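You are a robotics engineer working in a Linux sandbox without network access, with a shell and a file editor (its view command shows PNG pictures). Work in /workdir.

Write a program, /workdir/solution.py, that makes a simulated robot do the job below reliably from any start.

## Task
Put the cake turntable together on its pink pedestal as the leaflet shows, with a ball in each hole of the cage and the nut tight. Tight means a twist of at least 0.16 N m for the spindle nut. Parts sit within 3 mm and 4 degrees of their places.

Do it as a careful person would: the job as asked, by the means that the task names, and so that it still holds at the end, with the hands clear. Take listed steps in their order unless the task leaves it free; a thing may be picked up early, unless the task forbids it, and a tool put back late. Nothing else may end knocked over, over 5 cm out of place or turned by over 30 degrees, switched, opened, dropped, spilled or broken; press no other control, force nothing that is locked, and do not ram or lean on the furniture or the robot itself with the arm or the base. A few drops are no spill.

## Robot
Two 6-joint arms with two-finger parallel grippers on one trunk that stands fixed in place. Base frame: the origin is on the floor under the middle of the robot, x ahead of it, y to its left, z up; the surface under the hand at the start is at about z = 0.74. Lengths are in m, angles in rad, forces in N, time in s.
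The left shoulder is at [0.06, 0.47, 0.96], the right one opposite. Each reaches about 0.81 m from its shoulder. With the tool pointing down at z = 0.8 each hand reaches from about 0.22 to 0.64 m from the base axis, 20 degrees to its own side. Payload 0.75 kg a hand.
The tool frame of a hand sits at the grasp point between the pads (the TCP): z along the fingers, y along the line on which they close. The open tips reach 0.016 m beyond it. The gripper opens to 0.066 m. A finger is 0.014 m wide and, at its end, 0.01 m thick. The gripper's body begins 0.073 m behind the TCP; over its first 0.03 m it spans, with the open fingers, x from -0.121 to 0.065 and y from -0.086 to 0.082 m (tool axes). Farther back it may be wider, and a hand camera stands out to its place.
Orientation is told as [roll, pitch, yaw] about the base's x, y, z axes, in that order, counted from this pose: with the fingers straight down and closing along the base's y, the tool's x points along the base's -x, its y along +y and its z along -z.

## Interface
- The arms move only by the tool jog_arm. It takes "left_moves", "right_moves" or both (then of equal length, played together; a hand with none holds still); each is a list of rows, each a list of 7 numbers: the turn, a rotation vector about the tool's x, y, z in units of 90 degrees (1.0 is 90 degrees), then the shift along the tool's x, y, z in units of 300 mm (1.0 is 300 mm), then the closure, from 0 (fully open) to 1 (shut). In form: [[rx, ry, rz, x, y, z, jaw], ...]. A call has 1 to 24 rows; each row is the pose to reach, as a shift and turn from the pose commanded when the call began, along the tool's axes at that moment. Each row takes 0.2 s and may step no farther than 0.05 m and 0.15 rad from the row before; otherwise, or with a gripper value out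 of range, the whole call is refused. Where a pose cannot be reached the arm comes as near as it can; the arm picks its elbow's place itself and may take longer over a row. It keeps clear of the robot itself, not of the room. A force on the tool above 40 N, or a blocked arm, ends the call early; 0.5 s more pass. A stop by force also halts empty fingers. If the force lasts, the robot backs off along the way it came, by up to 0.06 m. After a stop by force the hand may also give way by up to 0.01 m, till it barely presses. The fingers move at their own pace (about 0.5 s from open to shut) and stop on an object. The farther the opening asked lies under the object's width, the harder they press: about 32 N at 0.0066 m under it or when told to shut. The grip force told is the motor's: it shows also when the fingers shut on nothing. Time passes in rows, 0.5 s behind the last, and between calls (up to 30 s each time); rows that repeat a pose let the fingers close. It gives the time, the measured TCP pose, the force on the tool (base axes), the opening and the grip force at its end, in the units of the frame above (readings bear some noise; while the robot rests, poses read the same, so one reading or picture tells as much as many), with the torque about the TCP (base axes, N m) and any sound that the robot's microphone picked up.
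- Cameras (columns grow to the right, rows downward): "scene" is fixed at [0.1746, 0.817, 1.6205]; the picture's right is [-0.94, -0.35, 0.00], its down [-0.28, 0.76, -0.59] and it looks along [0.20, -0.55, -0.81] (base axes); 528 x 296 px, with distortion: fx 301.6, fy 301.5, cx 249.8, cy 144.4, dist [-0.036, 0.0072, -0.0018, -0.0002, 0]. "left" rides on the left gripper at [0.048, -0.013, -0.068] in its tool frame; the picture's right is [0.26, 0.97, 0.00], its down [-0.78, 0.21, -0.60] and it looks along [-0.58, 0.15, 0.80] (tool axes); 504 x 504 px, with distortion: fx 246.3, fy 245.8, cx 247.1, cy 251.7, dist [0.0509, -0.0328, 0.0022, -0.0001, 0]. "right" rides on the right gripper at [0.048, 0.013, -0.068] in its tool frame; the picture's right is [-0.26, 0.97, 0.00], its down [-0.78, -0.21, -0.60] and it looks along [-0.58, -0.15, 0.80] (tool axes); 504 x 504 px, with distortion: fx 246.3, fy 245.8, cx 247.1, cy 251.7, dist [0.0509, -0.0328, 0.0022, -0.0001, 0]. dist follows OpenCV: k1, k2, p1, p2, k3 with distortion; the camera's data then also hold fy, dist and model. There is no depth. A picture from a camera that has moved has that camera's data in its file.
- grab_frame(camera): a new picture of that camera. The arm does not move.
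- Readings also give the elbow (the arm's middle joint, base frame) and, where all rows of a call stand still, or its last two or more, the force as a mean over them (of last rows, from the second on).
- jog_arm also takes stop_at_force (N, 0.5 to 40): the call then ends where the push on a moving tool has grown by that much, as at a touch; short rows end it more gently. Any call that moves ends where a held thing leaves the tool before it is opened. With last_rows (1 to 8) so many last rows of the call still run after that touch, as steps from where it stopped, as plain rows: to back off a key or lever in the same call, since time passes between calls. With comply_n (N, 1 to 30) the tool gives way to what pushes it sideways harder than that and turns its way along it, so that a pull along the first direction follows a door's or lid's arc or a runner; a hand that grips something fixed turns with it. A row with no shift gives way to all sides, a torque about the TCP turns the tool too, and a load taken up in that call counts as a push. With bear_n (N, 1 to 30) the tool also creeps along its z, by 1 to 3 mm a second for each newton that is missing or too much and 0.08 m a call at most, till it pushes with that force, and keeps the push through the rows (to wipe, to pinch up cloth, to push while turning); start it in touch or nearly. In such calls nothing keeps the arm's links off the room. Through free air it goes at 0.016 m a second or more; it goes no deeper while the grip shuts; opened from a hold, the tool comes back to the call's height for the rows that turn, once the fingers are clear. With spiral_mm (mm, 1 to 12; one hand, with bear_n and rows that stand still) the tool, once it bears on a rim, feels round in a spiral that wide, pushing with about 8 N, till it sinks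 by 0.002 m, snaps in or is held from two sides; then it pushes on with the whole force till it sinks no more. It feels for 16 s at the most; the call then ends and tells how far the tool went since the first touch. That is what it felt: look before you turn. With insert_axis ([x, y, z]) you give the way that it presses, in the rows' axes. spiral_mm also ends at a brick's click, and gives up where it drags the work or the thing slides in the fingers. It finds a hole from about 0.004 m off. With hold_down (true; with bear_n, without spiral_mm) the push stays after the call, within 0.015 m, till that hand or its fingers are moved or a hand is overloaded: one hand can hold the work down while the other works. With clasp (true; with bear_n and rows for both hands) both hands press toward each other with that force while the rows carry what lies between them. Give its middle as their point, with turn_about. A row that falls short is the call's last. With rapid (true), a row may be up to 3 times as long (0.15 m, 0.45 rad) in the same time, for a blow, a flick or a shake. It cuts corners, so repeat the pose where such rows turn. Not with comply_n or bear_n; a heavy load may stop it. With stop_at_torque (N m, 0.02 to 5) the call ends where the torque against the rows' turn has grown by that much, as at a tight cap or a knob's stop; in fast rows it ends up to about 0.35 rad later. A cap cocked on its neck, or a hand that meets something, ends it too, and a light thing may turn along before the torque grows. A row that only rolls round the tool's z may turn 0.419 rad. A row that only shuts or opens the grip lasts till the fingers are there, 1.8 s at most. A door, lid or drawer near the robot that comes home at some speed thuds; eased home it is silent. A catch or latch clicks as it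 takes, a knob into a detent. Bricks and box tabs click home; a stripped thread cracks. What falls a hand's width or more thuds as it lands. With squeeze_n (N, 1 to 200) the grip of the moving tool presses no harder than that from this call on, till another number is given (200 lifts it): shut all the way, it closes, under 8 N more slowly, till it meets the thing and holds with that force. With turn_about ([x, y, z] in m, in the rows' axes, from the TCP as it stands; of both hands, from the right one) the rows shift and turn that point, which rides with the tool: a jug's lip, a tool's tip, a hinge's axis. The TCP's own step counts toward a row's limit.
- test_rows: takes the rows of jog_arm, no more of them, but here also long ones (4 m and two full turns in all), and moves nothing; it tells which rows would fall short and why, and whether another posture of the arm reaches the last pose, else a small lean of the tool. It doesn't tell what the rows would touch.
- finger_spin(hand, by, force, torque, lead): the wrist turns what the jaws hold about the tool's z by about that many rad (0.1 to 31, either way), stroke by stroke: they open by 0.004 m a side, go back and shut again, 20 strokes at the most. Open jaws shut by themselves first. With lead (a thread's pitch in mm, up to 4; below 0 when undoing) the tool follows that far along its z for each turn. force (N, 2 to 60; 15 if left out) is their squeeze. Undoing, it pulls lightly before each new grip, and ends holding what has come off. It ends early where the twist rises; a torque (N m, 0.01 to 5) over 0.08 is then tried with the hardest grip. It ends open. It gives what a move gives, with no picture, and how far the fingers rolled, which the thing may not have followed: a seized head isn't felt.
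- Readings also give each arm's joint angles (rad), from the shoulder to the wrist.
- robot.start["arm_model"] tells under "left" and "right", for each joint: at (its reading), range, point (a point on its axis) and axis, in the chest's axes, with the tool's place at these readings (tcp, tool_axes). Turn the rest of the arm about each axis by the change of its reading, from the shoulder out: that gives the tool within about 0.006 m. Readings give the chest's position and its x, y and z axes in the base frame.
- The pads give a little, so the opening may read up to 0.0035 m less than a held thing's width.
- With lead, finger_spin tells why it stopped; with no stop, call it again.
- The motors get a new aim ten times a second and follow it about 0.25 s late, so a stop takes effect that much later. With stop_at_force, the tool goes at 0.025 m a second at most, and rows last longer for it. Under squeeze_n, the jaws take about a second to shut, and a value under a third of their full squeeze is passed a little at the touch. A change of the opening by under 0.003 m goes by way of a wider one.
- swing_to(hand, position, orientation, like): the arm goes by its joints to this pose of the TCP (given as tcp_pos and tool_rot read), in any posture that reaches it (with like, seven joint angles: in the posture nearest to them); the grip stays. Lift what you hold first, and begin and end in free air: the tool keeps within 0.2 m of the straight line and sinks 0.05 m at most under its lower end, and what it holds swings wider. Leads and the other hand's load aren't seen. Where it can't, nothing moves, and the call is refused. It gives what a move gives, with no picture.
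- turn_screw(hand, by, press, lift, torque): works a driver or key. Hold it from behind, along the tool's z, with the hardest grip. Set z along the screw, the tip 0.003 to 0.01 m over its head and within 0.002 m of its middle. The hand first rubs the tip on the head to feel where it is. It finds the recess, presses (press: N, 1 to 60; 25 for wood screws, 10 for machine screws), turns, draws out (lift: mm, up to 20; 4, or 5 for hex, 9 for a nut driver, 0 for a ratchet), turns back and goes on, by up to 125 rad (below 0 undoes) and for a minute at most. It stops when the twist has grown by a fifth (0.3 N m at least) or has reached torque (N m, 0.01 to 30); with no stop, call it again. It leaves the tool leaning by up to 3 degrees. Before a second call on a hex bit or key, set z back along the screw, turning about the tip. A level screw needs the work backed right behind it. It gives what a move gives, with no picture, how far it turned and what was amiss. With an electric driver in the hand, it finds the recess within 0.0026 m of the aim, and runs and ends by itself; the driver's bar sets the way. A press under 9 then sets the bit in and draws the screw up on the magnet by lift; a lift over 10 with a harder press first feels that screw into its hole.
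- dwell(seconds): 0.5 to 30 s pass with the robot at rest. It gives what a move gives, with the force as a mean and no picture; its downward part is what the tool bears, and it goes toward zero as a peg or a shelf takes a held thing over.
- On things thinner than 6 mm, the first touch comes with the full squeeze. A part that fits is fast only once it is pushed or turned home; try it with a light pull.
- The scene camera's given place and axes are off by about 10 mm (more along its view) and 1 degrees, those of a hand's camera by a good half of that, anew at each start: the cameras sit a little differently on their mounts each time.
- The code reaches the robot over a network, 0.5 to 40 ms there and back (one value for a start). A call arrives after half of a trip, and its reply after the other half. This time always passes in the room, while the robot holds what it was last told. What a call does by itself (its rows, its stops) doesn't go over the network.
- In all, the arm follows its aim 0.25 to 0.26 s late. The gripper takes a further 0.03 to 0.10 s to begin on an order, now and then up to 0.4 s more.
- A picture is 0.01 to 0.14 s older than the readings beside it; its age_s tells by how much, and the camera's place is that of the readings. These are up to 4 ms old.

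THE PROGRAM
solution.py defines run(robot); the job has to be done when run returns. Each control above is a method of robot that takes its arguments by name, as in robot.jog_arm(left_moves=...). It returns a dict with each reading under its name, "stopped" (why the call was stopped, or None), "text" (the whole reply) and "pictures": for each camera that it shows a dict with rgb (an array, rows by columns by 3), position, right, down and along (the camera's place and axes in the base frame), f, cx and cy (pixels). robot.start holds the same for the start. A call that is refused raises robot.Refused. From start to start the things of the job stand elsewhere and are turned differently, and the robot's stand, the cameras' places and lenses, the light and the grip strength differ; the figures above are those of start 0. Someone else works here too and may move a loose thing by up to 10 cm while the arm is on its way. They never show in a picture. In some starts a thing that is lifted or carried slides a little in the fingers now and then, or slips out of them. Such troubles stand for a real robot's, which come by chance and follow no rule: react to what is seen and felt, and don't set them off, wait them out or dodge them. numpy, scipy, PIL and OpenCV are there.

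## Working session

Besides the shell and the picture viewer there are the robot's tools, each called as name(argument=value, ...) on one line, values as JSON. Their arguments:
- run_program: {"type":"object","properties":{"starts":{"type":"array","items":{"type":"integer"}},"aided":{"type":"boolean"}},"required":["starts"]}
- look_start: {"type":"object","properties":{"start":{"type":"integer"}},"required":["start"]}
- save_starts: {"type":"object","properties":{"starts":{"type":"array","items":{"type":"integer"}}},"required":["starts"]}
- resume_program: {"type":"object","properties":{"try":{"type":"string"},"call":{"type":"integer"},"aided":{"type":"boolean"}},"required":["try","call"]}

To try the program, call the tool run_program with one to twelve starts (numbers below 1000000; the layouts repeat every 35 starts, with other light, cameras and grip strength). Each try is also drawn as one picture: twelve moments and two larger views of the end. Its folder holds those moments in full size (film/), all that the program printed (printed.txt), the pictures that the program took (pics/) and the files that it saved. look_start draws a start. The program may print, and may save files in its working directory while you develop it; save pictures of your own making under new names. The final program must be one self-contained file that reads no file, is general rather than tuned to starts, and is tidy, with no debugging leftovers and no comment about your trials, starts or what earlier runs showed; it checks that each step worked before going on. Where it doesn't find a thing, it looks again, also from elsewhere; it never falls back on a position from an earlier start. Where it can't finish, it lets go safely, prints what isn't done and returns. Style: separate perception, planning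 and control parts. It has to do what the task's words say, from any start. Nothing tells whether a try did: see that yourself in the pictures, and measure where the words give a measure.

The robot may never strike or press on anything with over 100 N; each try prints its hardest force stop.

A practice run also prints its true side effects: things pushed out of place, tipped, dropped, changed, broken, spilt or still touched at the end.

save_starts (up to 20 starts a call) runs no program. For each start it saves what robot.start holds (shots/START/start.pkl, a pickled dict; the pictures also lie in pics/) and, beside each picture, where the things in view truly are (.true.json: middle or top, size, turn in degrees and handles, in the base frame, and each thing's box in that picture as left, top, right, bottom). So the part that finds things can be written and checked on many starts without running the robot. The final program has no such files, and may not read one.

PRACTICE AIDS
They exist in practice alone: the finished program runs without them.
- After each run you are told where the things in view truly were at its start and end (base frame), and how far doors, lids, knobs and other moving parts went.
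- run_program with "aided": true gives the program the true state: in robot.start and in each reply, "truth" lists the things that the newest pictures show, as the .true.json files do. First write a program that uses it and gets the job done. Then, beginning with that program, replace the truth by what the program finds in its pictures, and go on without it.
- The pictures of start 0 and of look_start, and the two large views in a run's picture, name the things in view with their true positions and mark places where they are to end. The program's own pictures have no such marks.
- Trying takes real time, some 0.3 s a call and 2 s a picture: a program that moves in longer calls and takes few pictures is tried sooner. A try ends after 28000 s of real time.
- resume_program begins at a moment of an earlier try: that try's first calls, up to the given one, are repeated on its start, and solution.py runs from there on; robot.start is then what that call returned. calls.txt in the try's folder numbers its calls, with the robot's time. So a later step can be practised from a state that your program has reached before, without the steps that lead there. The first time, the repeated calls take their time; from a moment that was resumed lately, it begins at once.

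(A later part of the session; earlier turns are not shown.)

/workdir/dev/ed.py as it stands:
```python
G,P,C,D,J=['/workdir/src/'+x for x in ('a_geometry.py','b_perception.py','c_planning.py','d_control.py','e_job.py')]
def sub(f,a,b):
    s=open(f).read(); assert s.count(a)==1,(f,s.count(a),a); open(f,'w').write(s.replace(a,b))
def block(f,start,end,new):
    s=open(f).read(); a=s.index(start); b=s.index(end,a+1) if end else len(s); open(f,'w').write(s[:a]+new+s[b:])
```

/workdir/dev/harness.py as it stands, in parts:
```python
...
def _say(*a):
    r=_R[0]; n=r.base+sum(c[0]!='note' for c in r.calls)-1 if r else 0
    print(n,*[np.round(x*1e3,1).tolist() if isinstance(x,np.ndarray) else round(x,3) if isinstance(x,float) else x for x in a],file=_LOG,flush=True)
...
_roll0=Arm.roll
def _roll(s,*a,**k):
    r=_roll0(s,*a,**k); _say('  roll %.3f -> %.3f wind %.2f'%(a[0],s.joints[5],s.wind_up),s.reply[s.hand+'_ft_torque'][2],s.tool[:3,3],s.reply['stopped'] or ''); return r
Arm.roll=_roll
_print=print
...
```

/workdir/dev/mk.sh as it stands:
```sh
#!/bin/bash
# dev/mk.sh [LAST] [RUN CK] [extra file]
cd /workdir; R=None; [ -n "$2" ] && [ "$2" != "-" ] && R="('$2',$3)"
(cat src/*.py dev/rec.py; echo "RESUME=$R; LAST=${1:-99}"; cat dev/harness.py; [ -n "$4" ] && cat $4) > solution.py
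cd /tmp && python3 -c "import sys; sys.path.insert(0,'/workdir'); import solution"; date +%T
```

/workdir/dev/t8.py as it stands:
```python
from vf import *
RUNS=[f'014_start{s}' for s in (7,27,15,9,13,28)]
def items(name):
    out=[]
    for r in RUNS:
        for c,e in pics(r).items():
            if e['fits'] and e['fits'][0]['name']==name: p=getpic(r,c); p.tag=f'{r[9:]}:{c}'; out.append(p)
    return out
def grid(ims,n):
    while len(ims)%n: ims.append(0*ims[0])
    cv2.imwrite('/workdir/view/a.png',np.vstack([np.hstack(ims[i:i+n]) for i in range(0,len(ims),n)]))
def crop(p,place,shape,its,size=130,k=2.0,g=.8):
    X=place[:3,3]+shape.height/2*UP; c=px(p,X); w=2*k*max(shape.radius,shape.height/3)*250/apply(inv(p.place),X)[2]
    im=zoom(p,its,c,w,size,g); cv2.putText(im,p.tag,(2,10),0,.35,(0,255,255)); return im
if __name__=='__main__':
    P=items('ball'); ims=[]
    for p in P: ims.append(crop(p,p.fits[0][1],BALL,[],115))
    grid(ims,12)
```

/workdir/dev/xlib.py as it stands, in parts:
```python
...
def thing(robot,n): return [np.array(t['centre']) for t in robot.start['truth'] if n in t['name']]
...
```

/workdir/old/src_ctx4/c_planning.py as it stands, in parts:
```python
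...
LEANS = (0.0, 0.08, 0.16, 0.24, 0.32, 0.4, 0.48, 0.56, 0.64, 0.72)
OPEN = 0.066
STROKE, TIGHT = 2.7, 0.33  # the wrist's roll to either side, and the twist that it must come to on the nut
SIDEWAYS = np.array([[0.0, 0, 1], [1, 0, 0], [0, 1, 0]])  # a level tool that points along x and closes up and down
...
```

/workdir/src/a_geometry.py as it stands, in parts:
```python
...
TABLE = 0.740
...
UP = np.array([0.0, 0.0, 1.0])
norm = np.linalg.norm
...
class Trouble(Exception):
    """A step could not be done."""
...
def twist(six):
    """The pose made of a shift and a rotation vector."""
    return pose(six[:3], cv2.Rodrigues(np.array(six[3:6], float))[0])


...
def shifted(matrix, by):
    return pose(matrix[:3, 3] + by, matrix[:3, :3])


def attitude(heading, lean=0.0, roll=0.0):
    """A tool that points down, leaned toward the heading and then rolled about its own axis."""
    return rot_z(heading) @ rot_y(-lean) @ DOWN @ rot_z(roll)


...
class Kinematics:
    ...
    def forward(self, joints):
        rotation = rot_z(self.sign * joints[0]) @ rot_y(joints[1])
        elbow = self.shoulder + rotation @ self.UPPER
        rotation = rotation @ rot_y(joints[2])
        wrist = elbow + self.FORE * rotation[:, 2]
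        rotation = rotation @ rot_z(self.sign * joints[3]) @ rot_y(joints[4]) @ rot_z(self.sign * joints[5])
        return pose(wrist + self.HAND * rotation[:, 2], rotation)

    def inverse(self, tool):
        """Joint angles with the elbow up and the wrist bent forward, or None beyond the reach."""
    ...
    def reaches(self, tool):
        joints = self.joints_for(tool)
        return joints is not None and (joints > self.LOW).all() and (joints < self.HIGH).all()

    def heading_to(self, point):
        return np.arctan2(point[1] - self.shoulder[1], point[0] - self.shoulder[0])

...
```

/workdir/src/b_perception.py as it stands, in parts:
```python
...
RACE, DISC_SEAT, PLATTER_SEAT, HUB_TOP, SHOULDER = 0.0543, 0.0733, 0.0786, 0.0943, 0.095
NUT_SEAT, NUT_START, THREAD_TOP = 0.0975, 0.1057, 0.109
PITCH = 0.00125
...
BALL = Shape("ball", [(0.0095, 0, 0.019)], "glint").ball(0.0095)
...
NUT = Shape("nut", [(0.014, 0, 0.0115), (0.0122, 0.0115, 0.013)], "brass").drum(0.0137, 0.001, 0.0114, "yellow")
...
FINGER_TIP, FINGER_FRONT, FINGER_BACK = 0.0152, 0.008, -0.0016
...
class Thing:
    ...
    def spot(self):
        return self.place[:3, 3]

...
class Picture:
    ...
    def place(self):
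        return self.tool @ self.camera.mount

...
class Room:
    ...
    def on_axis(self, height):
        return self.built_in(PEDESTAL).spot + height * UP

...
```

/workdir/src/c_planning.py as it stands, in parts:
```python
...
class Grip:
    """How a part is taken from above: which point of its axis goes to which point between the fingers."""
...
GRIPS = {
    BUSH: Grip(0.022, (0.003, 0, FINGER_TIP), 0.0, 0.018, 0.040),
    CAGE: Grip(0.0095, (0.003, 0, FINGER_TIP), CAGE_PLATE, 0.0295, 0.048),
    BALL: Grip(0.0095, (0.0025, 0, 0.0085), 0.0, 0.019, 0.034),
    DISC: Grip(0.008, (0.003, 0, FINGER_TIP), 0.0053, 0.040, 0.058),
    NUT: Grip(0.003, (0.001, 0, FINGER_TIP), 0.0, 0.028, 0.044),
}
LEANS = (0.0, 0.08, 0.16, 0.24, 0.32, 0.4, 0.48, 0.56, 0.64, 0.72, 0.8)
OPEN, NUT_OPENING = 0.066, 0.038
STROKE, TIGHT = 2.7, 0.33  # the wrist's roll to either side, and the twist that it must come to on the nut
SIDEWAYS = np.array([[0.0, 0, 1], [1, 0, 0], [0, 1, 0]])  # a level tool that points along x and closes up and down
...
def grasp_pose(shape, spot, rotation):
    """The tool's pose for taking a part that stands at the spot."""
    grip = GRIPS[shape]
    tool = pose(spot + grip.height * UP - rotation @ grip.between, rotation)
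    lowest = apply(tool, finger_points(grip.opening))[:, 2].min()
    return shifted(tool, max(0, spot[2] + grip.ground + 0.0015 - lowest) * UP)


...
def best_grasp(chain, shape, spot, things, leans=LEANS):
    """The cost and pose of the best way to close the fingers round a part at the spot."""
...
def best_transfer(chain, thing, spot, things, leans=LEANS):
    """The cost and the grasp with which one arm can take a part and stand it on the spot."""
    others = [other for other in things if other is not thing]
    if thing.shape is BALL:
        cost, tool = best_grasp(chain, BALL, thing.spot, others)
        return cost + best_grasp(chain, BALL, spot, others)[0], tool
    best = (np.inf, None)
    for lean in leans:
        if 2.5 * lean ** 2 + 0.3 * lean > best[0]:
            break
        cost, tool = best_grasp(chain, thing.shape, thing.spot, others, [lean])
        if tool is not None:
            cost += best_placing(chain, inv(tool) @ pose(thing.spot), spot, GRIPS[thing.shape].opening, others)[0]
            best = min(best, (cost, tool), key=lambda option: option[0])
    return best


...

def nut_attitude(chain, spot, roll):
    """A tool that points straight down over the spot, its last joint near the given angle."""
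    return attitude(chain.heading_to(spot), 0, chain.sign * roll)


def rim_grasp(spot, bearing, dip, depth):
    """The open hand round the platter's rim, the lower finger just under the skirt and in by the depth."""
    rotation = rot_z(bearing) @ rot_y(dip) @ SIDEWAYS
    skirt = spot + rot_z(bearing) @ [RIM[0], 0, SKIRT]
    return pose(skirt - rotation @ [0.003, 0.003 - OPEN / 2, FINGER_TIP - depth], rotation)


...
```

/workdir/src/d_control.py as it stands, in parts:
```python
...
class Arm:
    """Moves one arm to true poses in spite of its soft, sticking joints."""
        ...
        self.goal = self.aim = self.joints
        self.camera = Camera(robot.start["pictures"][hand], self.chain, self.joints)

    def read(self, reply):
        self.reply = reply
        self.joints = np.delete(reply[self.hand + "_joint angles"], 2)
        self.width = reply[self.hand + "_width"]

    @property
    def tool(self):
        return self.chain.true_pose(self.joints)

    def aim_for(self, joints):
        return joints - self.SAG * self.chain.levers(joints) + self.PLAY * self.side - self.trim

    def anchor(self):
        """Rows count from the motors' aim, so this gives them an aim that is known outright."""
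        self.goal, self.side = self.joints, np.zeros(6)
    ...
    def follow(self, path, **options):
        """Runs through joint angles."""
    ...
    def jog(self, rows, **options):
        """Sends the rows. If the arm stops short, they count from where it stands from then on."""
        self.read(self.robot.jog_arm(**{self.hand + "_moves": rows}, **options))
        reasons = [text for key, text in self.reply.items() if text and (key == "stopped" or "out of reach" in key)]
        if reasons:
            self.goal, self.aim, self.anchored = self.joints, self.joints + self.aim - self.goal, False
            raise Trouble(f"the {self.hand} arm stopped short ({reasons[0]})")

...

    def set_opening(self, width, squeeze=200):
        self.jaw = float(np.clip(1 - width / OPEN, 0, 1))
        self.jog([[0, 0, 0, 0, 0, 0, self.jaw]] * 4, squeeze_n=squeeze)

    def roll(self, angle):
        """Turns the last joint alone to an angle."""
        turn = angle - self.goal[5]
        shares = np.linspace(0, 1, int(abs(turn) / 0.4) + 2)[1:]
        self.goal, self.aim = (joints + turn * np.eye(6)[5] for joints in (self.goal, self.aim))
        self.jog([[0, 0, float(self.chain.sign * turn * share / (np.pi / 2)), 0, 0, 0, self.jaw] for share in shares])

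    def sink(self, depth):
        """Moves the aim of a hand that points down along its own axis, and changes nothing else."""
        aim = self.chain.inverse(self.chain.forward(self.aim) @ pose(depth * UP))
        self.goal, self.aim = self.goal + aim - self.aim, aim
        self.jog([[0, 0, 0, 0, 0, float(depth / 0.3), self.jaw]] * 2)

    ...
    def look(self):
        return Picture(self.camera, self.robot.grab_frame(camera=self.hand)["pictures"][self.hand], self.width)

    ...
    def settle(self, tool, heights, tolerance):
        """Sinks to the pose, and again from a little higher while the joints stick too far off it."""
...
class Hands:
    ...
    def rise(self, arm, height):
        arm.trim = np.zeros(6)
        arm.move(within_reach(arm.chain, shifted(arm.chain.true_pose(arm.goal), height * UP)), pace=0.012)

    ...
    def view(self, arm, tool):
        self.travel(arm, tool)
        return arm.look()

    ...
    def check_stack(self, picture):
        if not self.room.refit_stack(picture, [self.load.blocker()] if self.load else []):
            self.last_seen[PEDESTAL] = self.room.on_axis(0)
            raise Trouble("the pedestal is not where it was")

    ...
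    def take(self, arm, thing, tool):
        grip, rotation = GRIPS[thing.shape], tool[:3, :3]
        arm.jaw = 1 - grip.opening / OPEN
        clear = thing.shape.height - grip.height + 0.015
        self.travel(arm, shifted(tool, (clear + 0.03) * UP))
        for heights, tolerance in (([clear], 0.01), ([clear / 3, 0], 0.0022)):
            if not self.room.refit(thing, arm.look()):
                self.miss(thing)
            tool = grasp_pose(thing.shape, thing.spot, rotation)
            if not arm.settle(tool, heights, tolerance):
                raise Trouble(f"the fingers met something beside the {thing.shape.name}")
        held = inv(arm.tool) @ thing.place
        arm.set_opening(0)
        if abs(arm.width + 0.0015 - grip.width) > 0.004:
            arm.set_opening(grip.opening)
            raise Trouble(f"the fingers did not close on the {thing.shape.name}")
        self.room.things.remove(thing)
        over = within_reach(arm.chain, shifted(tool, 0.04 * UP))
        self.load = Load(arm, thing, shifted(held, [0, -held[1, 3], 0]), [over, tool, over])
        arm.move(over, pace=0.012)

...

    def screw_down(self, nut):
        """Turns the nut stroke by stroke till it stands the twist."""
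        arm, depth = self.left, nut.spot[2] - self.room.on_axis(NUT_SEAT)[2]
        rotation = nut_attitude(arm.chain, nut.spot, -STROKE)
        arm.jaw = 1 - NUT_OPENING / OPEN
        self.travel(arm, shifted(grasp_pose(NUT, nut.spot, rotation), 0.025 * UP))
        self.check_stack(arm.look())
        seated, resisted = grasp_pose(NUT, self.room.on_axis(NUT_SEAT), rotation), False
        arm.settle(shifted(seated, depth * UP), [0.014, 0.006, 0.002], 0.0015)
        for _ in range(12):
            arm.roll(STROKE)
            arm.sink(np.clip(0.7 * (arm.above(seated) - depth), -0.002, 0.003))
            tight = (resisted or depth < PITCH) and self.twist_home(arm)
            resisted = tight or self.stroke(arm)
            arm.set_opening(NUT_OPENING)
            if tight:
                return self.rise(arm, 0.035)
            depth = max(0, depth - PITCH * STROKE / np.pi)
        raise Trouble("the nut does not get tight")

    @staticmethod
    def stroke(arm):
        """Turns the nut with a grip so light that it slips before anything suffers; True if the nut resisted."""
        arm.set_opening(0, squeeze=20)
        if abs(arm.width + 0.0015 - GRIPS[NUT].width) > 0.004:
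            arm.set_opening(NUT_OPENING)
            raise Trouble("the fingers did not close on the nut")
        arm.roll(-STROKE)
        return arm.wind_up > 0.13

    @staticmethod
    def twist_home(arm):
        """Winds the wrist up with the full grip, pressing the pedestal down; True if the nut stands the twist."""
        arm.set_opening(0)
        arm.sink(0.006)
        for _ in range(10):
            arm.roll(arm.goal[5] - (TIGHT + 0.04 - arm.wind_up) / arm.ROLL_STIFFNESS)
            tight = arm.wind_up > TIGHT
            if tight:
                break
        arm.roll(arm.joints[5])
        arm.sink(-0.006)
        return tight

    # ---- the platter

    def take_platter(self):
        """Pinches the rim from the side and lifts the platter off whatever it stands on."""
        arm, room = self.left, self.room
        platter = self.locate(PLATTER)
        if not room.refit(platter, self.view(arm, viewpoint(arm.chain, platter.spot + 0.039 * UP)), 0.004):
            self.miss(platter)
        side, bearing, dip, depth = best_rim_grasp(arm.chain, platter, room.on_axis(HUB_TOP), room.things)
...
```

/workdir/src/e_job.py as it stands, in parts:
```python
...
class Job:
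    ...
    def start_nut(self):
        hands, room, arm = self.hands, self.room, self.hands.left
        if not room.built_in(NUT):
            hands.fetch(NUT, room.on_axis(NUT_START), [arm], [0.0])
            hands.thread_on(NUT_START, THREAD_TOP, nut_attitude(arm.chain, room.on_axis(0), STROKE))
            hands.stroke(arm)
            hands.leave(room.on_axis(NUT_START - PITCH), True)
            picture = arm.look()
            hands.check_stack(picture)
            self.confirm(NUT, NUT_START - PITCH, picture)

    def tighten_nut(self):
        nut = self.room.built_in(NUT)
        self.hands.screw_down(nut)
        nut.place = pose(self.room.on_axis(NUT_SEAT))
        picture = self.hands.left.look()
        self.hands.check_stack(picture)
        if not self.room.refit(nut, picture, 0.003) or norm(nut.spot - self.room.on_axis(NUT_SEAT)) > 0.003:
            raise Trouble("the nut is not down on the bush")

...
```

```bash
cd /workdir && awk '/STEP 11/,/STEP 13/' runs/024_start61/dev.txt | grep -v "fit " | cut -c1-170 | head -130; grep -H "STEP 1[1-3]" runs/024_*/dev.txt
```

```text
337 STEP 11 starting the nut
338   l move [542.3, 600.9, 817.2] lean 0.00 miss [0.5, -1.3, 0.6] w 44.0 
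340   l move [540.5, 600.5, 787.0] lean 0.00 miss [0.5, -1.4, 0.1] w 44.0 
342   l move [540.3, 600.6, 769.7] lean 0.00 miss [-1.8, 0.8, -1.7] w 44.0 
343   l move [540.3, 600.6, 761.4] lean 0.00 miss [-0.8, 0.4, 0.7] w 44.0 
344   l jaw 0 w 26.1 32.8 
345   l move [540.3, 600.6, 801.4] lean 0.00 miss [0.6, 0.5, -1.3] w 26.1 
347   l move [384.0, 281.1, 899.0] lean 0.00 miss [1.2, -0.3, -0.3] w 26.1 
348   held nut [-0.4, 0.3, 20.1] [-60.3, -0.1, -998.2] at [384.2, 281.7, 879.3] [-42.9, 51.4]
349   l move [384.5, 280.2, 882.2] lean 0.00 miss [1.0, 0.5, -1.1] w 26.1 
350   held nut [-0.4, 0.3, 20.3] [-83.8, 14.1, -996.4] at [384.6, 281.3, 861.7] [-61.2, 59.2]
351   l move [384.9, 280.2, 875.1] lean 0.00 miss [-0.0, 0.7, -1.7] w 26.1 
352   l move [384.9, 280.2, 872.1] lean 0.00 miss [-1.0, -0.1, -0.3] w 26.1 
353   l move [384.9, 280.2, 865.3] lean 0.00 miss [0.3, 0.6, 1.2] w 26.1 
354   l jaw 0 w 26.7 20.4 
355   roll -2.700 -> -2.688 wind 0.06 0.05 [384.9, 281.8, 862.9] 
356   l jaw 0.044 w 44.6 0.1 
357   l move [384.9, 280.2, 910.3] lean 0.00 miss [-0.0, 0.8, -0.1] w 44.6 
358 cpu 1.261
358 STEP 12 tightening the nut
359   l move [383.0, 281.0, 888.6] lean 0.00 miss [0.1, -0.2, -0.5] w 38.6 
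361   l move [382.9, 280.9, 877.2] lean 0.00 miss [-0.1, 0.0, -0.3] w 38.6 
362   l move [382.9, 280.9, 869.2] lean 0.00 miss [-0.2, -0.3, -1.0] w 38.6 
363   l move [382.9, 280.9, 865.2] lean 0.00 miss [0.4, -0.7, -0.7] w 38.6 
364   roll 2.700 -> 2.700 wind -0.04 0.02 [381.7, 280.7, 862.7] 
366   l jaw 0 w 26.6 19.6 
367   roll -2.700 -> -2.686 wind 0.06 0.04 [380.4, 282.3, 861.5] 
368   l jaw 0.038 w 37.3 0.1 
369   roll 2.700 -> 2.691 wind -0.11 -0.08 [381.1, 281.1, 861.5] 
371   l jaw 0 w 26.8 17.9 
372   roll -2.700 -> -2.691 wind 0.03 -0.01 [382.7, 282.2, 861.5] 
373   l jaw 0.038 w 37.4 0.0 
374   roll 2.700 -> 2.697 wind -0.06 -0.07 [380.9, 283.2, 861.5] 
376   l jaw 0 w 27.0 18.2 
377   roll -2.700 -> -2.684 wind 0.08 0.08 [381.9, 281.8, 861.3] 
378   l jaw 0.038 w 37.9 0.0 
379   roll 2.700 -> 2.697 wind -0.06 -0.05 [381.2, 281.4, 861.3] 
381   l jaw 0 w 27.3 18.2 
382   roll -2.700 -> -2.684 wind 0.08 -0.02 [381.8, 281.9, 860.8] 
383   l jaw 0.038 w 38.0 0.1 
384   roll 2.700 -> 2.697 wind -0.06 -0.09 [381.8, 281.9, 860.8] 
386   l jaw 0 w 26.6 18.1 
387   roll -2.700 -> -2.684 wind 0.08 0.01 [382.0, 282.2, 859.6] 
388   l jaw 0.038 w 38.0 0.0 
389   roll 2.700 -> 2.698 wind -0.06 -0.08 [380.9, 281.5, 859.3] 
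391   l jaw 0 w 26.5 18.7 
392   roll -2.700 -> -2.679 wind 0.12 0.14 [382.3, 282.1, 858.9] 
393   l jaw 0.038 w 37.6 0.1 
394   roll 2.700 -> 2.700 wind -0.04 -0.09 [381.9, 282.2, 858.9] 
396   l jaw 0 w 26.9 33.2 
398   roll 2.643 -> 2.658 wind 0.07 0.01 [383.3, 281.5, 858.2] 
399   roll 2.603 -> 2.613 wind 0.03 -0.03 [383.3, 280.6, 858.2] 
400   roll 2.558 -> 2.580 wind 0.12 0.0 [383.0, 280.5, 857.7] 
401   roll 2.525 -> 2.548 wind 0.13 0.07 [383.3, 280.3, 857.7] 
402   roll 2.493 -> 2.520 wind 0.16 0.06 [383.3, 280.3, 857.7] 
403   roll 2.465 -> 2.485 wind 0.11 0.07 [382.7, 280.6, 857.2] 
404   roll 2.430 -> 2.457 wind 0.16 0.09 [383.0, 280.4, 857.3] 
405   roll 2.402 -> 2.429 wind 0.16 0.11 [383.0, 280.3, 857.3] 
406   roll 2.374 -> 2.405 wind 0.19 0.15 [383.0, 280.3, 857.3] 
407   roll 2.350 -> 2.381 wind 0.19 0.17 [383.0, 280.3, 857.3] 
408   roll 2.381 -> 2.382 wind -0.03 -0.05 [383.0, 280.3, 857.3] 
410   l jaw 0 w 26.4 20.6 
411   roll -2.700 -> -2.669 wind 0.19 0.19 [382.5, 282.0, 857.5] 
412   l jaw 0.038 w 37.9 0.0 
413   roll 2.700 -> 2.698 wind -0.06 -0.08 [380.4, 281.9, 856.5] 
415   l jaw 0 w 26.5 32.8 
417   roll 2.642 -> 2.679 wind 0.23 0.17 [381.8, 282.7, 855.8] 
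418   roll 2.624 -> 2.665 wind 0.27 0.2 [382.2, 282.5, 855.8] 
419   roll 2.610 -> 2.653 wind 0.28 0.24 [382.2, 282.5, 855.8] 
420   roll 2.598 -> 2.644 wind 0.30 0.27 [382.3, 282.4, 855.8] 
421   roll 2.589 -> 2.634 wind 0.29 0.24 [382.3, 282.4, 855.8] 
422   roll 2.579 -> 2.625 wind 0.30 0.26 [382.4, 282.4, 855.3] 
423   roll 2.570 -> 2.621 wind 0.34 0.34 [382.5, 282.3, 856.0] 
424   roll 2.621 -> 2.623 wind -0.03 -0.01 [382.2, 281.7, 856.0] 
426   l jaw 0.038 w 38.5 0.0 
427   l move [382.8, 280.5, 895.3] lean 0.00 miss [-0.3, 0.2, 0.5] w 38.5 
428 cpu 0.508
428 STEP 13 the platter
runs/024_start42/dev.txt:335 STEP 11 starting the nut
runs/024_start42/dev.txt:377 STEP 12 tightening the nut
runs/024_start44/dev.txt:302 STEP 11 starting the nut
runs/024_start44/dev.txt:326 STEP 12 tightening the nut
runs/024_start44/dev.txt:463 STEP 13 the platter
runs/024_start47/dev.txt:354 STEP 11 starting the nut
runs/024_start47/dev.txt:378 STEP 12 tightening the nut
runs/024_start55/dev.txt:402 STEP 11 starting the nut
runs/024_start57/dev.txt:304 STEP 11 starting the nut
runs/024_start57/dev.txt:326 STEP 12 tightening the nut
runs/024_start61/dev.txt:337 STEP 11 starting the nut
runs/024_start61/dev.txt:358 STEP 12 tightening the nut
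runs/024_start61/dev.txt:428 STEP 13 the platter
runs/024_start68/dev.txt:409 STEP 11 starting the nut
runs/024_start68/dev.txt:433 STEP 12 tightening the nut
```

```bash
cd /workdir/dev && cp -r ../src ../old/src_ctx5 && cat > e5.py <<'EOF'
from ed import *
block(D,"    def sink(self, depth):","    @property\n    def wind_up",'''    def nudge(self, by):
        """Shifts the motors' aim and changes nothing else."""
        before = self.chain.forward(self.aim)
        aim = self.chain.inverse(shifted(before, by))
        self.goal, self.aim = self.goal + aim - self.aim, aim
        self.jog([[0, 0, 0, *map(float, by @ before[:3, :3] / 0.3), self.jaw]] * 2)

''')
sub(D,'''    def set_opening(self, width, squeeze=200):
        self.jaw = float(np.clip(1 - width / OPEN, 0, 1))
        self.jog([[0, 0, 0, 0, 0, 0, self.jaw]] * 4, squeeze_n=squeeze)
''','''    def set_opening(self, width):
        self.jaw = float(np.clip(1 - width / OPEN, 0, 1))
        self.jog([[0, 0, 0, 0, 0, 0, self.jaw]] * 4)

    def close_on(self, shape):
        """Shuts the fingers, and opens them again unless they stop at the part's width."""
        self.set_opening(0)
        if abs(self.width + 0.0015 - GRIPS[shape].width) > 0.004:
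            self.set_opening(GRIPS[shape].opening)
            raise Trouble(f"the fingers did not close on the {shape.name}")
''')
sub(D,'''        arm.set_opening(0)
        if abs(arm.width + 0.0015 - grip.width) > 0.004:
            arm.set_opening(grip.opening)
            raise Trouble(f"the fingers did not close on the {thing.shape.name}")
''','''        arm.close_on(thing.shape)
''')
block(D,"    def screw_down(self, nut):","    # ---- the platter",'''    def screw_down(self, nut):
        """Turns the nut stroke by stroke till it stands the twist."""
        arm, room, opening = self.left, self.room, GRIPS[NUT].opening
        rotation = nut_attitude(arm.chain, nut.spot, -STROKE)
        arm.jaw = 1 - opening / OPEN
        self.check_stack(self.view(arm, shifted(grasp_pose(NUT, nut.spot, rotation), 0.025 * UP)))
        arm.settle(grasp_pose(NUT, nut.spot, rotation), [0.014, 0.006, 0.002], 0.002)
        for _ in range(12):
            self.check_stack(arm.look())
            self.wind_back(arm, grasp_pose(NUT, nut.spot, rotation))
            arm.close_on(NUT)
            tight = self.stroke(arm)
            arm.set_opening(opening)
            nut.place[2, 3] = max(room.on_axis(NUT_SEAT)[2], nut.spot[2] - PITCH * STROKE / np.pi)
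            if tight:
                return self.rise(arm, 0.035)
        raise Trouble("the nut does not get tight")

    @staticmethod
    def wind_back(arm, tool):
        """Rolls the open hand back and centres it on the nut; rolling shakes the joints loose, so they follow."""
        for attempt in range(5):
            arm.nudge(np.clip(0.8 * (tool[:3, 3] - arm.tool[:3, 3]), -0.004, 0.004))
            if attempt:
                arm.roll(0)
            arm.roll(STROKE)
            if norm((tool[:3, 3] - arm.tool[:3, 3]) / [0.001, 0.001, 0.0025]) < 1 + 0.2 * attempt:
                break

    @staticmethod
    def stroke(arm):
        """Turns the held nut in steps that shrink as it resists, pressing the pedestal down; True once it is tight."""
        arm.nudge(-0.005 * UP)
        firm = 0
        while arm.goal[5] > 0.01 - STROKE and arm.wind_up < TIGHT and firm < 8:
            arm.roll(max(-STROKE, arm.goal[5] - min(0.27, (TIGHT + 0.05 - arm.wind_up) / 1.2)))
            firm += arm.wind_up > 0.8 * TIGHT
        tight = arm.wind_up >= TIGHT or firm == 8
        arm.roll(arm.joints[5])
        arm.nudge(0.004 * UP)
        return tight

''')
sub(C,"OPEN, NUT_OPENING = 0.066, 0.038\n","OPEN = 0.066\n")
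sub(C,"NUT: Grip(0.003, (0.001, 0, FINGER_TIP)","NUT: Grip(0.003, (0, 0, FINGER_TIP)")
block(C,"def nut_attitude(","def rim_grasp(",'''def nut_attitude(chain, spot, roll):
    """A tool that points down over the spot, as straight as the reach allows, its last joint near the given angle."""
    options = [attitude(chain.heading_to(spot), lean, chain.sign * roll) for lean in np.arange(0, 0.09, 0.01)]
    return next((option for option in options if chain.reaches(grasp_pose(NUT, spot + 0.022 * UP, option))), options[-1])


''')
sub(C,'''    if thing.shape is BALL:
        cost, tool = best_grasp(chain, BALL, thing.spot, others)
        return cost + best_grasp(chain, BALL, spot, others)[0], tool
''','''    if thing.shape is BALL or (thing.shape is NUT and spot[2] > TABLE + RACE):  # these need not arrive quite upright
        cost, tool = best_grasp(chain, thing.shape, thing.spot, others, leans)
        return cost + best_grasp(chain, thing.shape, spot, others)[0], tool
''')
sub(J,"nut_attitude(arm.chain, room.on_axis(0), STROKE)","nut_attitude(arm.chain, room.on_axis(NUT_START), STROKE)")
sub(J,'''    def tighten_nut(self):
''','''    def tighten_nut(self):
        self.start_nut()
''')
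sub('/workdir/dev/harness.py',"""r=_roll0(s,*a,**k); _say('  roll %.3f -> %.3f wind %.2f'%(a[0],s.joints[5],s.wind_up),s.reply[s.hand+'_ft_torque'][2],s.tool[:3,3],s.reply['stopped'] or ''); return r
""","""r=_roll0(s,*a,**k); _say('  roll %.3f -> %.3f wind %.2f'%(a[0],s.joints[5],s.wind_up),s.reply[s.hand+'_ft_torque'][2],s.tool[:3,3],'w %.1f'%(s.width*1e3),s.reply['stopped'] or ''); return r
_nudge0=Arm.nudge
def _nudge(s,by):
    _nudge0(s,by); _say('  nudge',by,s.tool[:3,3])
Arm.nudge=_nudge
""")
EOF
python3 e5.py && grep -n "NUT_OPENING\|sink(" ../src/*.py; cd ..; dev/mk.sh 13 024_start42 11
```

```text
14:08:40
```

resume_program(try="024_start42", call=335)

```text
start 42: the program ran to its end; ended at 955 s after 265 calls; force stops 0; side effects: none; picture: runs/025_start42/film.png
truly, at the start (base frame, m): turntable pedestal middle [0.446, 0.099, 0.794], turned 173.0 degrees; brass bush middle [0.593, 0.147, 0.761], turned -79.0 degrees; ball cage middle [0.43, -0.14, 0.753], turned -90.0 degrees; steel ball middle [0.513, -0.285, 0.753], turned 42.0 degrees; steel ball middle [0.374, -0.381, 0.749], turned -136.0 degrees; steel ball middle [0.304, -0.173, 0.749], turned -154.0 degrees; steel ball middle [0.316, -0.073, 0.749], turned 37.0 degrees; steel ball middle [0.619, 0.083, 0.749], turned 36.0 degrees; steel ball middle [0.586, 0.0, 0.749], turned -83.0 degrees; bearing disc middle [0.59, -0.14, 0.754], turned -90.0 degrees; turntable platter middle [0.411, 0.505, 0.763], turned 164.0 degrees; spindle nut middle [0.314, 0.39, 0.746], turned 47.0 degrees; bearing tray middle [0.51, -0.195, 0.746], turned -90.0 degrees
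truly, at the end (base frame, m): turntable pedestal middle [0.447, 0.097, 0.794], turned 173.0 degrees; ball cage middle [0.447, 0.096, 0.804], turned -149.0 degrees; bearing disc middle [0.447, 0.097, 0.824], turned -97.0 degrees; turntable platter middle [0.411, 0.505, 0.763], turned 164.0 degrees; spindle nut middle [0.447, 0.097, 0.844], turned 141.0 degrees; bearing tray middle [0.511, -0.195, 0.746], turned -90.0 degrees; turntable leaflet middle [0.792, 0.11, 0.873], turned -90.0 degrees; platter tray middle [0.505, 0.421, 0.772], turned -92.0 degrees
ok 12
```

```bash
cd /workdir && grep -v "roll .* wind 0.0\|roll .* wind 0.1[0-2]" runs/025_start42/dev.txt | cut -c1-150 | head -170
```

```text
335 STEP 11 starting the nut
337   r move [320.0, -500.0, 970.0] lean 0.00 miss [-1.9, 0.8, 0.5] w 58.1 
338   l move [310.8, 392.7, 813.2] lean 0.00 miss [-1.5, -0.6, -0.9] w 44.1 
339   fit nut [311.1, 392.4, 740.4] moved [-0.9, -0.0, 0.4] tilt [-0.1, 0.4] 0.708 34
340   l move [311.1, 392.4, 783.6] lean 0.00 miss [-1.8, -0.5, -1.4] w 44.1 
341   fit nut [310.5, 392.0, 740.5] moved [-1.6, -0.1, 0.1] tilt [-2.4, 0.0] 0.688 33
342   l move [310.5, 392.0, 767.0] lean 0.00 miss [0.4, -0.8, -0.7] w 44.1 
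343   l move [310.5, 392.0, 758.7] lean 0.00 miss [-0.5, -0.5, 0.0] w 44.1 
344   l jaw 0 w 26.7 32.8 
345   l move [310.5, 392.0, 798.7] lean 0.00 miss [1.3, 0.2, 2.3] w 26.7 
347   l move [444.4, 101.2, 899.1] lean 0.00 miss [-0.7, 0.7, -0.7] w 26.7 
348   fit nut [442.7, 103.8, 879.8] moved [-0.3, 1.6, 0.1] tilt [-8.7, 64.9] 0.676 23
348   held nut [-2.1, -0.3, 18.1] [-67.0, -15.0, -997.6] at [442.7, 103.8, 879.8] [-8.7, 64.9]
348   fit turntable [445.2, 102.6, 741.3] moved [1.0, 0.9, -0.5] tilt [0.5, -17.3] 0.962 100
349   l move [445.8, 98.4, 880.4] lean 0.00 miss [0.2, 0.6, -1.3] w 26.7 
350   fit nut [445.6, 100.9, 861.3] moved [0.0, -0.2, 0.0] tilt [-20.6, 88.5] 0.694 25
350   held nut [-2.0, -0.3, 18.1] [-86.0, -15.8, -996.2] at [445.6, 100.9, 861.3] [-20.6, 88.5]
350   fit turntable [445.2, 102.6, 740.8] moved [0.0, 1.6, -0.5] tilt [1.3, -15.1] 0.885 92
351   l move [445.9, 98.6, 873.0] lean 0.00 miss [0.5, -0.1, -0.1] w 26.7 
352   l move [445.9, 98.6, 870.0] lean 0.00 miss [0.1, 0.3, -0.8] w 26.7 
353   l move [445.9, 98.6, 863.2] lean 0.00 miss [0.6, 0.5, 2.8] w 26.7 
354   nudge [-0.0, -0.0, -5.0] [447.7, 99.5, 865.1]
358   roll 1.667 -> 1.686 wind 0.13 0.13 [443.8, 99.7, 861.3] w 25.9 
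362   roll 0.768 -> 0.787 wind 0.13 0.15 [442.8, 102.2, 861.5] w 26.4 
377   roll -2.688 -> -2.690 wind -0.03 0.01 [450.0, 101.6, 860.8] w 26.3 
378   nudge [0.0, 0.0, 4.0] [450.0, 101.6, 860.8]
379   l jaw 0.044 w 43.9 0.0 
380   l move [445.9, 98.7, 907.2] lean 0.00 miss [0.4, 1.3, -1.8] w 43.9 
381   fit turntable [445.8, 102.2, 741.3] moved [0.4, 1.0, 0.5] tilt [3.7, -4.0] 0.927 102
381   fit nut [446.7, 102.7, 843.1] moved [0.6, 0.9, -2.7] tilt [-14.5, -12.6] 0.542 26
381 cpu 1.026
381 STEP 12 tightening the nut
382   l move [446.1, 101.8, 888.9] lean 0.00 miss [2.0, 0.9, 2.7] w 43.9 
383   fit turntable [446.0, 102.0, 741.2] moved [-0.2, 0.2, -0.1] tilt [3.4, -4.8] 0.935 101
384   l move [446.3, 101.5, 877.8] lean 0.00 miss [0.8, 2.1, -2.6] w 43.9 
385   l move [446.3, 101.5, 869.8] lean 0.00 miss [2.6, -0.2, 3.2] w 43.9 
386   l move [446.3, 101.5, 865.8] lean 0.00 miss [0.2, 0.7, 0.2] w 43.9 
387   fit turntable [445.7, 102.1, 741.0] moved [-0.6, 0.5, -0.2] tilt [3.7, -5.4] 0.935 86
388   nudge [-0.3, -0.5, -1.9] [446.6, 102.1, 863.9]
389   roll 2.700 -> 2.697 wind -0.03 0.02 [443.8, 102.8, 860.5] w 43.9 
390   nudge [1.8, -1.0, 2.5] [445.5, 101.2, 863.1]
392   roll 2.700 -> 2.695 wind -0.05 0.02 [446.3, 99.9, 861.8] w 43.9 
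393   nudge [-0.1, 1.3, 1.5] [446.1, 100.0, 861.8]
395   roll 2.700 -> 2.697 wind -0.03 -0.01 [445.1, 101.5, 860.3] w 43.9 
396   nudge [0.8, 0.0, 2.6] [445.4, 101.3, 860.3]
398   roll 2.700 -> 2.697 wind -0.03 0.01 [445.9, 101.7, 863.8] w 43.9 
399   l jaw 0 w 26.7 32.6 
400   nudge [-0.0, -0.0, -5.0] [446.9, 102.7, 863.8]
423   roll -2.688 -> -2.688 wind -0.01 -0.01 [446.9, 102.7, 863.1] w 26.6 
424   nudge [0.0, 0.0, 4.0] [446.7, 103.0, 863.1]
425   l jaw 0.044 w 44.3 0.2 
426   fit turntable [446.0, 101.9, 741.1] moved [-0.0, 0.4, 0.1] tilt [2.1, -5.7] 0.952 80
427   nudge [-0.3, -0.9, 0.1] [446.7, 102.5, 862.6]
428   roll 2.700 -> 2.693 wind -0.06 0.01 [446.8, 101.4, 864.0] w 44.3 
429   l jaw 0 w 26.8 33.3 
430   nudge [-0.0, -0.0, -5.0] [447.0, 101.7, 864.0]
452   roll -2.686 -> -2.686 wind -0.01 0.02 [447.7, 102.0, 862.9] w 26.8 
453   nudge [0.0, 0.0, 4.0] [448.0, 102.3, 862.9]
454   l jaw 0.044 w 43.6 0.2 
455   fit turntable [446.3, 101.8, 741.1] moved [0.0, 0.4, 0.0] tilt [2.7, -5.9] 0.956 86
456   nudge [-0.3, -0.4, -1.0] [446.9, 101.8, 862.9]
457   roll 2.700 -> 2.697 wind -0.03 -0.06 [446.8, 101.4, 861.8] w 43.6 
458   l jaw 0 w 26.9 32.8 
459   nudge [-0.0, -0.0, -5.0] [447.6, 101.1, 862.0]
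482   roll -2.690 -> -2.690 wind -0.01 -0.02 [448.4, 101.9, 861.4] w 26.9 
483   nudge [0.0, 0.0, 4.0] [448.3, 102.0, 861.4]
484   l jaw 0.044 w 44.2 0.1 
485   fit turntable [446.2, 101.8, 741.1] moved [-0.3, 0.5, -0.1] tilt [2.9, -6.7] 0.926 75
486   nudge [0.9, -0.5, 0.1] [445.7, 101.4, 860.9]
487   roll 2.700 -> 2.693 wind -0.06 -0.01 [446.3, 99.8, 863.5] w 44.2 
488   nudge [0.1, 1.1, -2.4] [447.5, 100.1, 861.3]
490   roll 2.700 -> 2.697 wind -0.03 0.01 [447.1, 100.6, 860.2] w 44.2 
491   l jaw 0 w 26.4 33.2 
492   nudge [-0.0, -0.0, -5.0] [447.6, 100.6, 860.2]
514   roll -2.688 -> -2.688 wind -0.01 -0.04 [448.1, 101.6, 858.4] w 26.3 
515   nudge [0.0, 0.0, 4.0] [448.1, 101.6, 858.4]
516   l jaw 0.044 w 44.3 0.1 
517   fit turntable [446.5, 101.5, 741.1] moved [0.0, 0.3, 0.1] tilt [2.3, -6.0] 0.893 75
518   nudge [-0.4, -1.2, 0.9] [446.5, 101.7, 859.8]
519   roll 2.700 -> 2.695 wind -0.05 0.01 [447.0, 101.1, 860.2] w 44.3 
520   l jaw 0 w 26.6 32.5 
521   nudge [-0.0, -0.0, -5.0] [447.3, 101.4, 860.2]
544   roll -2.691 -> -2.691 wind -0.01 -0.04 [448.7, 101.5, 859.3] w 26.0 
545   nudge [0.0, 0.0, 4.0] [448.3, 102.0, 858.2]
546   l jaw 0.044 w 44.4 0.0 
547   fit turntable [447.0, 101.3, 741.0] moved [0.2, 0.4, -0.1] tilt [-0.3, -2.3] 0.864 70
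548   nudge [-0.6, -1.2, -0.4] [446.3, 100.9, 859.1]
549   roll 2.700 -> 2.697 wind -0.03 -0.02 [445.9, 99.3, 858.6] w 44.4 
550   nudge [0.9, 1.4, -0.3] [446.0, 99.2, 859.2]
552   roll 2.700 -> 2.693 wind -0.06 0.01 [445.9, 100.7, 856.6] w 44.4 
553   nudge [0.8, 0.2, 1.4] [445.9, 100.2, 856.6]
555   roll 2.700 -> 2.693 wind -0.06 -0.03 [447.0, 99.7, 858.1] w 44.4 
556   l jaw 0 w 26.7 33.0 
557   nudge [-0.0, -0.0, -5.0] [447.7, 100.5, 858.1]
580   roll -2.684 -> -2.684 wind -0.01 0.02 [448.5, 101.7, 856.4] w 26.3 
581   nudge [0.0, 0.0, 4.0] [448.5, 101.7, 856.4]
582   l jaw 0.044 w 43.5 0.1 
583   fit turntable [446.9, 101.3, 741.1] moved [-0.1, 0.3, 0.0] tilt [3.6, -6.4] 0.915 75
584   nudge [-0.6, -0.5, 0.7] [447.9, 101.4, 856.4]
585   roll 2.700 -> 2.693 wind -0.06 -0.02 [447.3, 100.3, 858.1] w 43.5 
586   l jaw 0 w 26.6 33.0 
587   nudge [-0.0, -0.0, -5.0] [448.3, 99.9, 858.1]
588   roll 2.430 -> 2.459 wind 0.21 0.22 [447.3, 99.4, 858.1] w 26.6 
589   roll 2.288 -> 2.327 wind 0.28 0.23 [447.3, 99.4, 858.1] w 26.6 
590   roll 2.206 -> 2.229 wind 0.16 0.16 [447.1, 98.1, 858.1] w 26.5 
591   roll 2.022 -> 2.059 wind 0.26 0.25 [446.4, 97.3, 858.1] w 26.4 
592   roll 1.926 -> 1.970 wind 0.32 0.3 [445.8, 97.3, 857.6] w 26.4 
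593   roll 1.877 -> 1.922 wind 0.33 0.33 [446.0, 97.1, 858.6] w 26.4 
594   roll 1.834 -> 1.878 wind 0.32 0.39 [445.6, 97.5, 858.1] w 26.4 
595   roll 1.785 -> 1.836 wind 0.37 0.46 [445.3, 97.2, 858.1] w 26.2 
597   nudge [0.0, 0.0, 4.0] [445.4, 97.2, 857.7]
598   l jaw 0.044 w 44.6 0.0 
599   l move [448.9, 99.4, 897.4] lean 0.00 miss [-1.2, 0.5, -2.7] w 44.6 
600   fit turntable [446.1, 101.2, 740.6] moved [-1.1, 0.5, -0.5] tilt [0.3, -13.7] 0.926 100
600   fit nut [447.0, 101.0, 837.7] moved [0.8, 1.1, -0.4] tilt [0.9, 0.3] 0.75 21
600 cpu 1.495
600 STEP 13
```

```bash
cd /workdir; grep -B7 "!! .*beside the ball" runs/024_start{55,68,42}/dev.txt | grep -v "^--" | cut -d/ -f2- | sed 's/dev.txt//; s/024_start//' | cut -c1-130 | head -90; cat dev/off3.py dev/truth.py
```

```text
55/-183   r jaw 0.034 w 34.0 0.1 
55/-184   r move [360.0, 22.8, 802.6] lean 0.00 miss [-1.2, -0.5, -3.9] w 34.0 
55/-186   r move [320.0, -500.0, 970.0] lean 0.00 miss [-0.2, 1.0, 2.4] w 34.0 
55/-188   l move [361.4, 17.9, 812.5] lean 0.00 miss [1.0, -0.7, 2.4] w 34.3 
55/-190   l move [359.4, 13.5, 782.5] lean 0.00 miss [1.3, -1.3, 1.1] w 34.3 
55/-192   l move [359.8, 13.5, 766.2] lean 0.00 miss [0.2, -0.7, 2.9] w 34.3 
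55/-193   l move [359.8, 13.5, 758.0] lean 0.00 miss [0.7, -1.5, 11.0] w 33.9 
55/:193 !! Trouble: the fingers met something beside the ball.
55/-195   l move [359.8, 13.5, 812.5] lean 0.00 miss [0.9, 1.3, -0.8] w 33.9 
55/-197   l move [359.4, 13.2, 782.5] lean 0.00 miss [-0.2, 0.2, 1.1] w 33.9 
55/-199   l move [359.7, 13.2, 766.2] lean 0.00 miss [-1.8, 2.1, -2.9] w 34.0 
55/-200   l move [359.7, 13.2, 758.0] lean 0.00 miss [-0.3, -0.1, 2.5] w 34.1 
55/-201   l move [359.7, 13.2, 774.0] lean 0.00 miss [-1.3, 2.0, -5.2] w 34.1 
55/-202   l move [359.7, 13.2, 764.0] lean 0.00 miss [1.8, -2.6, 5.3] w 33.8 
55/-203   l move [359.7, 13.2, 758.0] lean 0.00 miss [2.0, -2.9, 11.3] w 33.8 
55/:203 !! Trouble: the fingers met something beside the ball.
55/-235   r jaw 0.034 w 34.0 0.0 
55/-236   r move [360.3, 22.1, 806.0] lean 0.00 miss [-0.8, 0.7, -0.7] w 34.0 
55/-238   r move [320.0, -500.0, 970.0] lean 0.00 miss [0.6, 1.0, 1.4] w 34.0 
55/-240   l move [361.4, 17.9, 812.5] lean 0.00 miss [-1.4, -0.9, 2.2] w 33.8 
55/-242   l move [360.4, 13.9, 782.5] lean 0.00 miss [1.6, 0.8, 1.9] w 33.8 
55/-244   l move [360.6, 13.9, 766.2] lean 0.00 miss [1.7, 0.4, 2.9] w 33.7 
55/-245   l move [360.6, 13.9, 758.0] lean 0.00 miss [2.3, -0.4, 11.0] w 33.7 
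55/:245 !! Trouble: the fingers met something beside the ball.
55/-281   r jaw 0.034 w 33.7 0.0 
55/-282   r move [359.7, 21.9, 801.9] lean 0.00 miss [-2.0, -0.1, -4.1] w 34.0 
55/-284   r move [320.0, -500.0, 970.0] lean 0.00 miss [0.6, -0.3, 1.7] w 34.0 
55/-286   l move [361.4, 17.9, 812.5] lean 0.00 miss [0.3, 0.3, 1.4] w 34.0 
55/-288   l move [359.7, 12.9, 782.5] lean 0.00 miss [1.1, 1.7, 1.9] w 34.0 
55/-290   l move [359.8, 13.0, 766.2] lean 0.00 miss [0.8, -0.8, 2.9] w 33.5 
55/-291   l move [359.8, 13.0, 758.0] lean 0.00 miss [1.1, -1.3, 10.7] w 33.5 
55/:291 !! Trouble: the fingers met something beside the ball.
68/-158   l move [283.3, -41.6, 812.7] lean 0.08 miss [-0.6, 0.6, 0.6] w 34.2 
68/-160   l move [284.3, -44.7, 782.7] lean 0.08 miss [-0.4, -0.8, 2.5] w 34.2 
68/-162   l move [284.5, -44.8, 766.3] lean 0.08 miss [-1.7, 1.6, -3.6] w 34.2 
68/-163   l move [284.5, -44.8, 758.2] lean 0.08 miss [-2.0, 2.5, -1.4] w 34.2 
68/-164   l move [284.5, -44.8, 774.2] lean 0.08 miss [-2.0, -0.7, -1.7] w 34.2 
68/-165   l move [284.5, -44.8, 764.2] lean 0.08 miss [-0.6, -3.2, 3.0] w 34.2 
68/-166   l move [284.5, -44.8, 758.2] lean 0.08 miss [-0.2, -4.1, 9.0] w 35.2 
68/:166 !! Trouble: the fingers met something beside the ball.
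68/-167   l move [284.5, -44.8, 798.2] lean 0.08 miss [-1.5, 0.2, -1.9] w 34.3 
68/-169   l move [320.0, 500.0, 970.0] lean 0.00 miss [-2.7, -1.6, -1.4] w 34.3 
68/-171   r move [285.2, -44.5, 812.5] lean 0.00 miss [-0.2, -1.1, 0.9] w 34.5 
68/-173   r move [284.3, -40.6, 782.5] lean 0.00 miss [0.9, -0.5, -0.0] w 34.5 
68/-175   r move [286.0, -41.0, 766.2] lean 0.00 miss [0.9, 2.8, 2.5] w 34.5 
68/-176   r move [286.0, -41.0, 758.0] lean 0.00 miss [0.7, 2.4, 9.2] w 34.8 
68/:176 !! Trouble: the fingers met something beside the ball.
68/-177   r move [286.0, -41.0, 798.0] lean 0.00 miss [0.8, -1.7, -0.9] w 34.3 
68/-178   r move [286.0, -41.0, 812.5] lean 0.00 miss [1.0, -0.7, -1.3] w 34.3 
68/-180   r move [284.8, -39.5, 782.5] lean 0.00 miss [0.2, 0.1, 1.0] w 34.3 
68/-182   r move [286.5, -41.4, 766.2] lean 0.00 miss [-0.8, -0.2, 1.1] w 34.4 
68/-183   r move [286.5, -41.4, 758.0] lean 0.00 miss [-0.4, 0.9, 9.7] w 35.7 
68/:183 !! Trouble: the fingers met something beside the ball.
68/-184   r move [286.5, -41.4, 798.0] lean 0.00 miss [0.5, -0.3, -0.1] w 34.3 
68/-185   r move [285.8, -41.5, 812.7] lean 0.08 miss [1.4, 0.1, -0.8] w 34.3 
68/-187   r move [285.2, -41.2, 782.7] lean 0.08 miss [-1.1, -3.3, -1.3] w 34.3 
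68/-189   r move [284.1, -42.8, 766.3] lean 0.08 miss [1.6, 1.3, 1.2] w 34.3 
68/-190   r move [284.1, -42.8, 758.2] lean 0.08 miss [0.8, 1.1, 7.9] w 35.1 
68/:190 !! Trouble: the fingers met something beside the ball.
68/-195   l move [284.1, -43.0, 812.7] lean 0.08 miss [-0.9, -0.9, 1.4] w 34.3 
68/-197   l move [284.7, -44.1, 782.7] lean 0.08 miss [-1.0, -0.7, 0.3] w 34.3 
68/-199   l move [284.4, -44.1, 766.3] lean 0.08 miss [-1.5, 0.6, -0.6] w 34.3 
68/-200   l move [284.4, -44.1, 758.2] lean 0.08 miss [-2.0, 1.8, -1.4] w 34.3 
68/-201   l move [284.4, -44.1, 774.2] lean 0.08 miss [-1.7, 0.7, -2.5] w 34.3 
68/-202   l move [284.4, -44.1, 764.2] lean 0.08 miss [0.4, -2.8, 2.7] w 34.3 
68/-203   l move [284.4, -44.1, 758.2] lean 0.08 miss [0.5, -3.2, 8.8] w 34.7 
68/:203 !! Trouble: the fingers met something beside the ball.
42/-168   fit holes [443.5, 102.6, 794.7] moved [-0.1, -0.4, 0.1] tilt [1.0, 1.3] 0.41 48
42/- r None r 0.31 r 0.01 r None r None r 0.06168 cpu 8.889
42/-168 STEP 5 ball 3
42/-169   l move [316.2, -70.8, 812.8] lean 0.16 miss [-0.2, -1.2, 2.0] w 34.0 
42/-171   l move [317.2, -71.2, 782.8] lean 0.16 miss [-1.1, 0.3, -0.8] w 34.0 
42/-173   l move [317.9, -71.7, 766.5] lean 0.16 miss [2.3, -3.2, 3.3] w 34.0 
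42/-174   l move [317.9, -71.7, 758.3] lean 0.16 miss [2.3, -3.0, 7.9] w 34.4 
42/:174 !! Trouble: the fingers met something beside the ball.
from t8 import *
import pickle as _pk
exec(''.join(open(f).read() for f in sorted(glob.glob('/workdir/src/[de]_*.py'))))
def ck(run,k=1):
    class U(_pk.Unpickler):
        def persistent_load(s,i): return None if i=='robot' else SH[i[1:]] if i[0]=='S' else globals()[i[1:]]
    return U(open(f'/workdir/runs/{run}/ck{k}.pkl','rb')).load()
def frame(job,s,things=None):
    pl={t.shape.name:t.spot for t in things or job.things if t.shape in (PEDESTAL,CAGE,DISC)}
    A=np.array([where(s,n)[0][:2] for n in pl]); B=np.array([v[:2] for v in pl.values()]); a,b=A-A.mean(0),B-B.mean(0)
    th=np.arctan2((a[:,0]*b[:,1]-a[:,1]*b[:,0]).sum(),(a*b).sum()); R=rot_z(th); return pose(np.r_[B.mean(0),0]-R@np.r_[A.mean(0),0],R)
SURV=[(f'014_start{s}',s) for s in (7,27,15,9,13,28)]+[(f'012_start{s}',s) for s in (0,2,5,31)]
import json,glob,numpy as np
def layout(s):
    seen={};out=[]
    for f in sorted(glob.glob(f'/workdir/shots/{s%35}/pics/*.true.json')):
        d=json.load(open(f)); d=d if isinstance(d,list) else d.get('things',d)
        for t in d:
            k=(t['name'],tuple(t['centre']))
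            if k not in seen: seen[k]=1; out.append(t)
    return out
def where(s,n): return [np.array(t['centre']) for t in layout(s) if n in t['name']]
if __name__=='__main__':
    L=np.array([.06,.47]);R=np.array([.06,-.47])
    for s in range(35):
        T=layout(s); g=lambda n:[t for t in T if n in t['name']]
        d=lambda t:'%2.0f/%2.0f'%(100*np.linalg.norm(t['centre'][:2]-L),100*np.linalg.norm(t['centre'][:2]-R))
        xy=lambda t:'%d,%d'%(round(t['centre'][0]*100),round(t['centre'][1]*100))
        print(s,'ped',*map(xy,g('pedestal')),*map(d,g('pedestal')),'cage',*map(xy,g('cage')),*map(d,g('cage')),'disc',*map(d,g('disc')),'tray',[(xy(t),int(t['yaw'])) for t in g('tray')],'pl',*map(xy,g('platter')[:1]),[t['centre'][2] for t in g('platter')[:1]],'lf',[(xy(t),int(t['yaw'])) for t in g('leaflet')],'b',*map(d,g('steel')))
```

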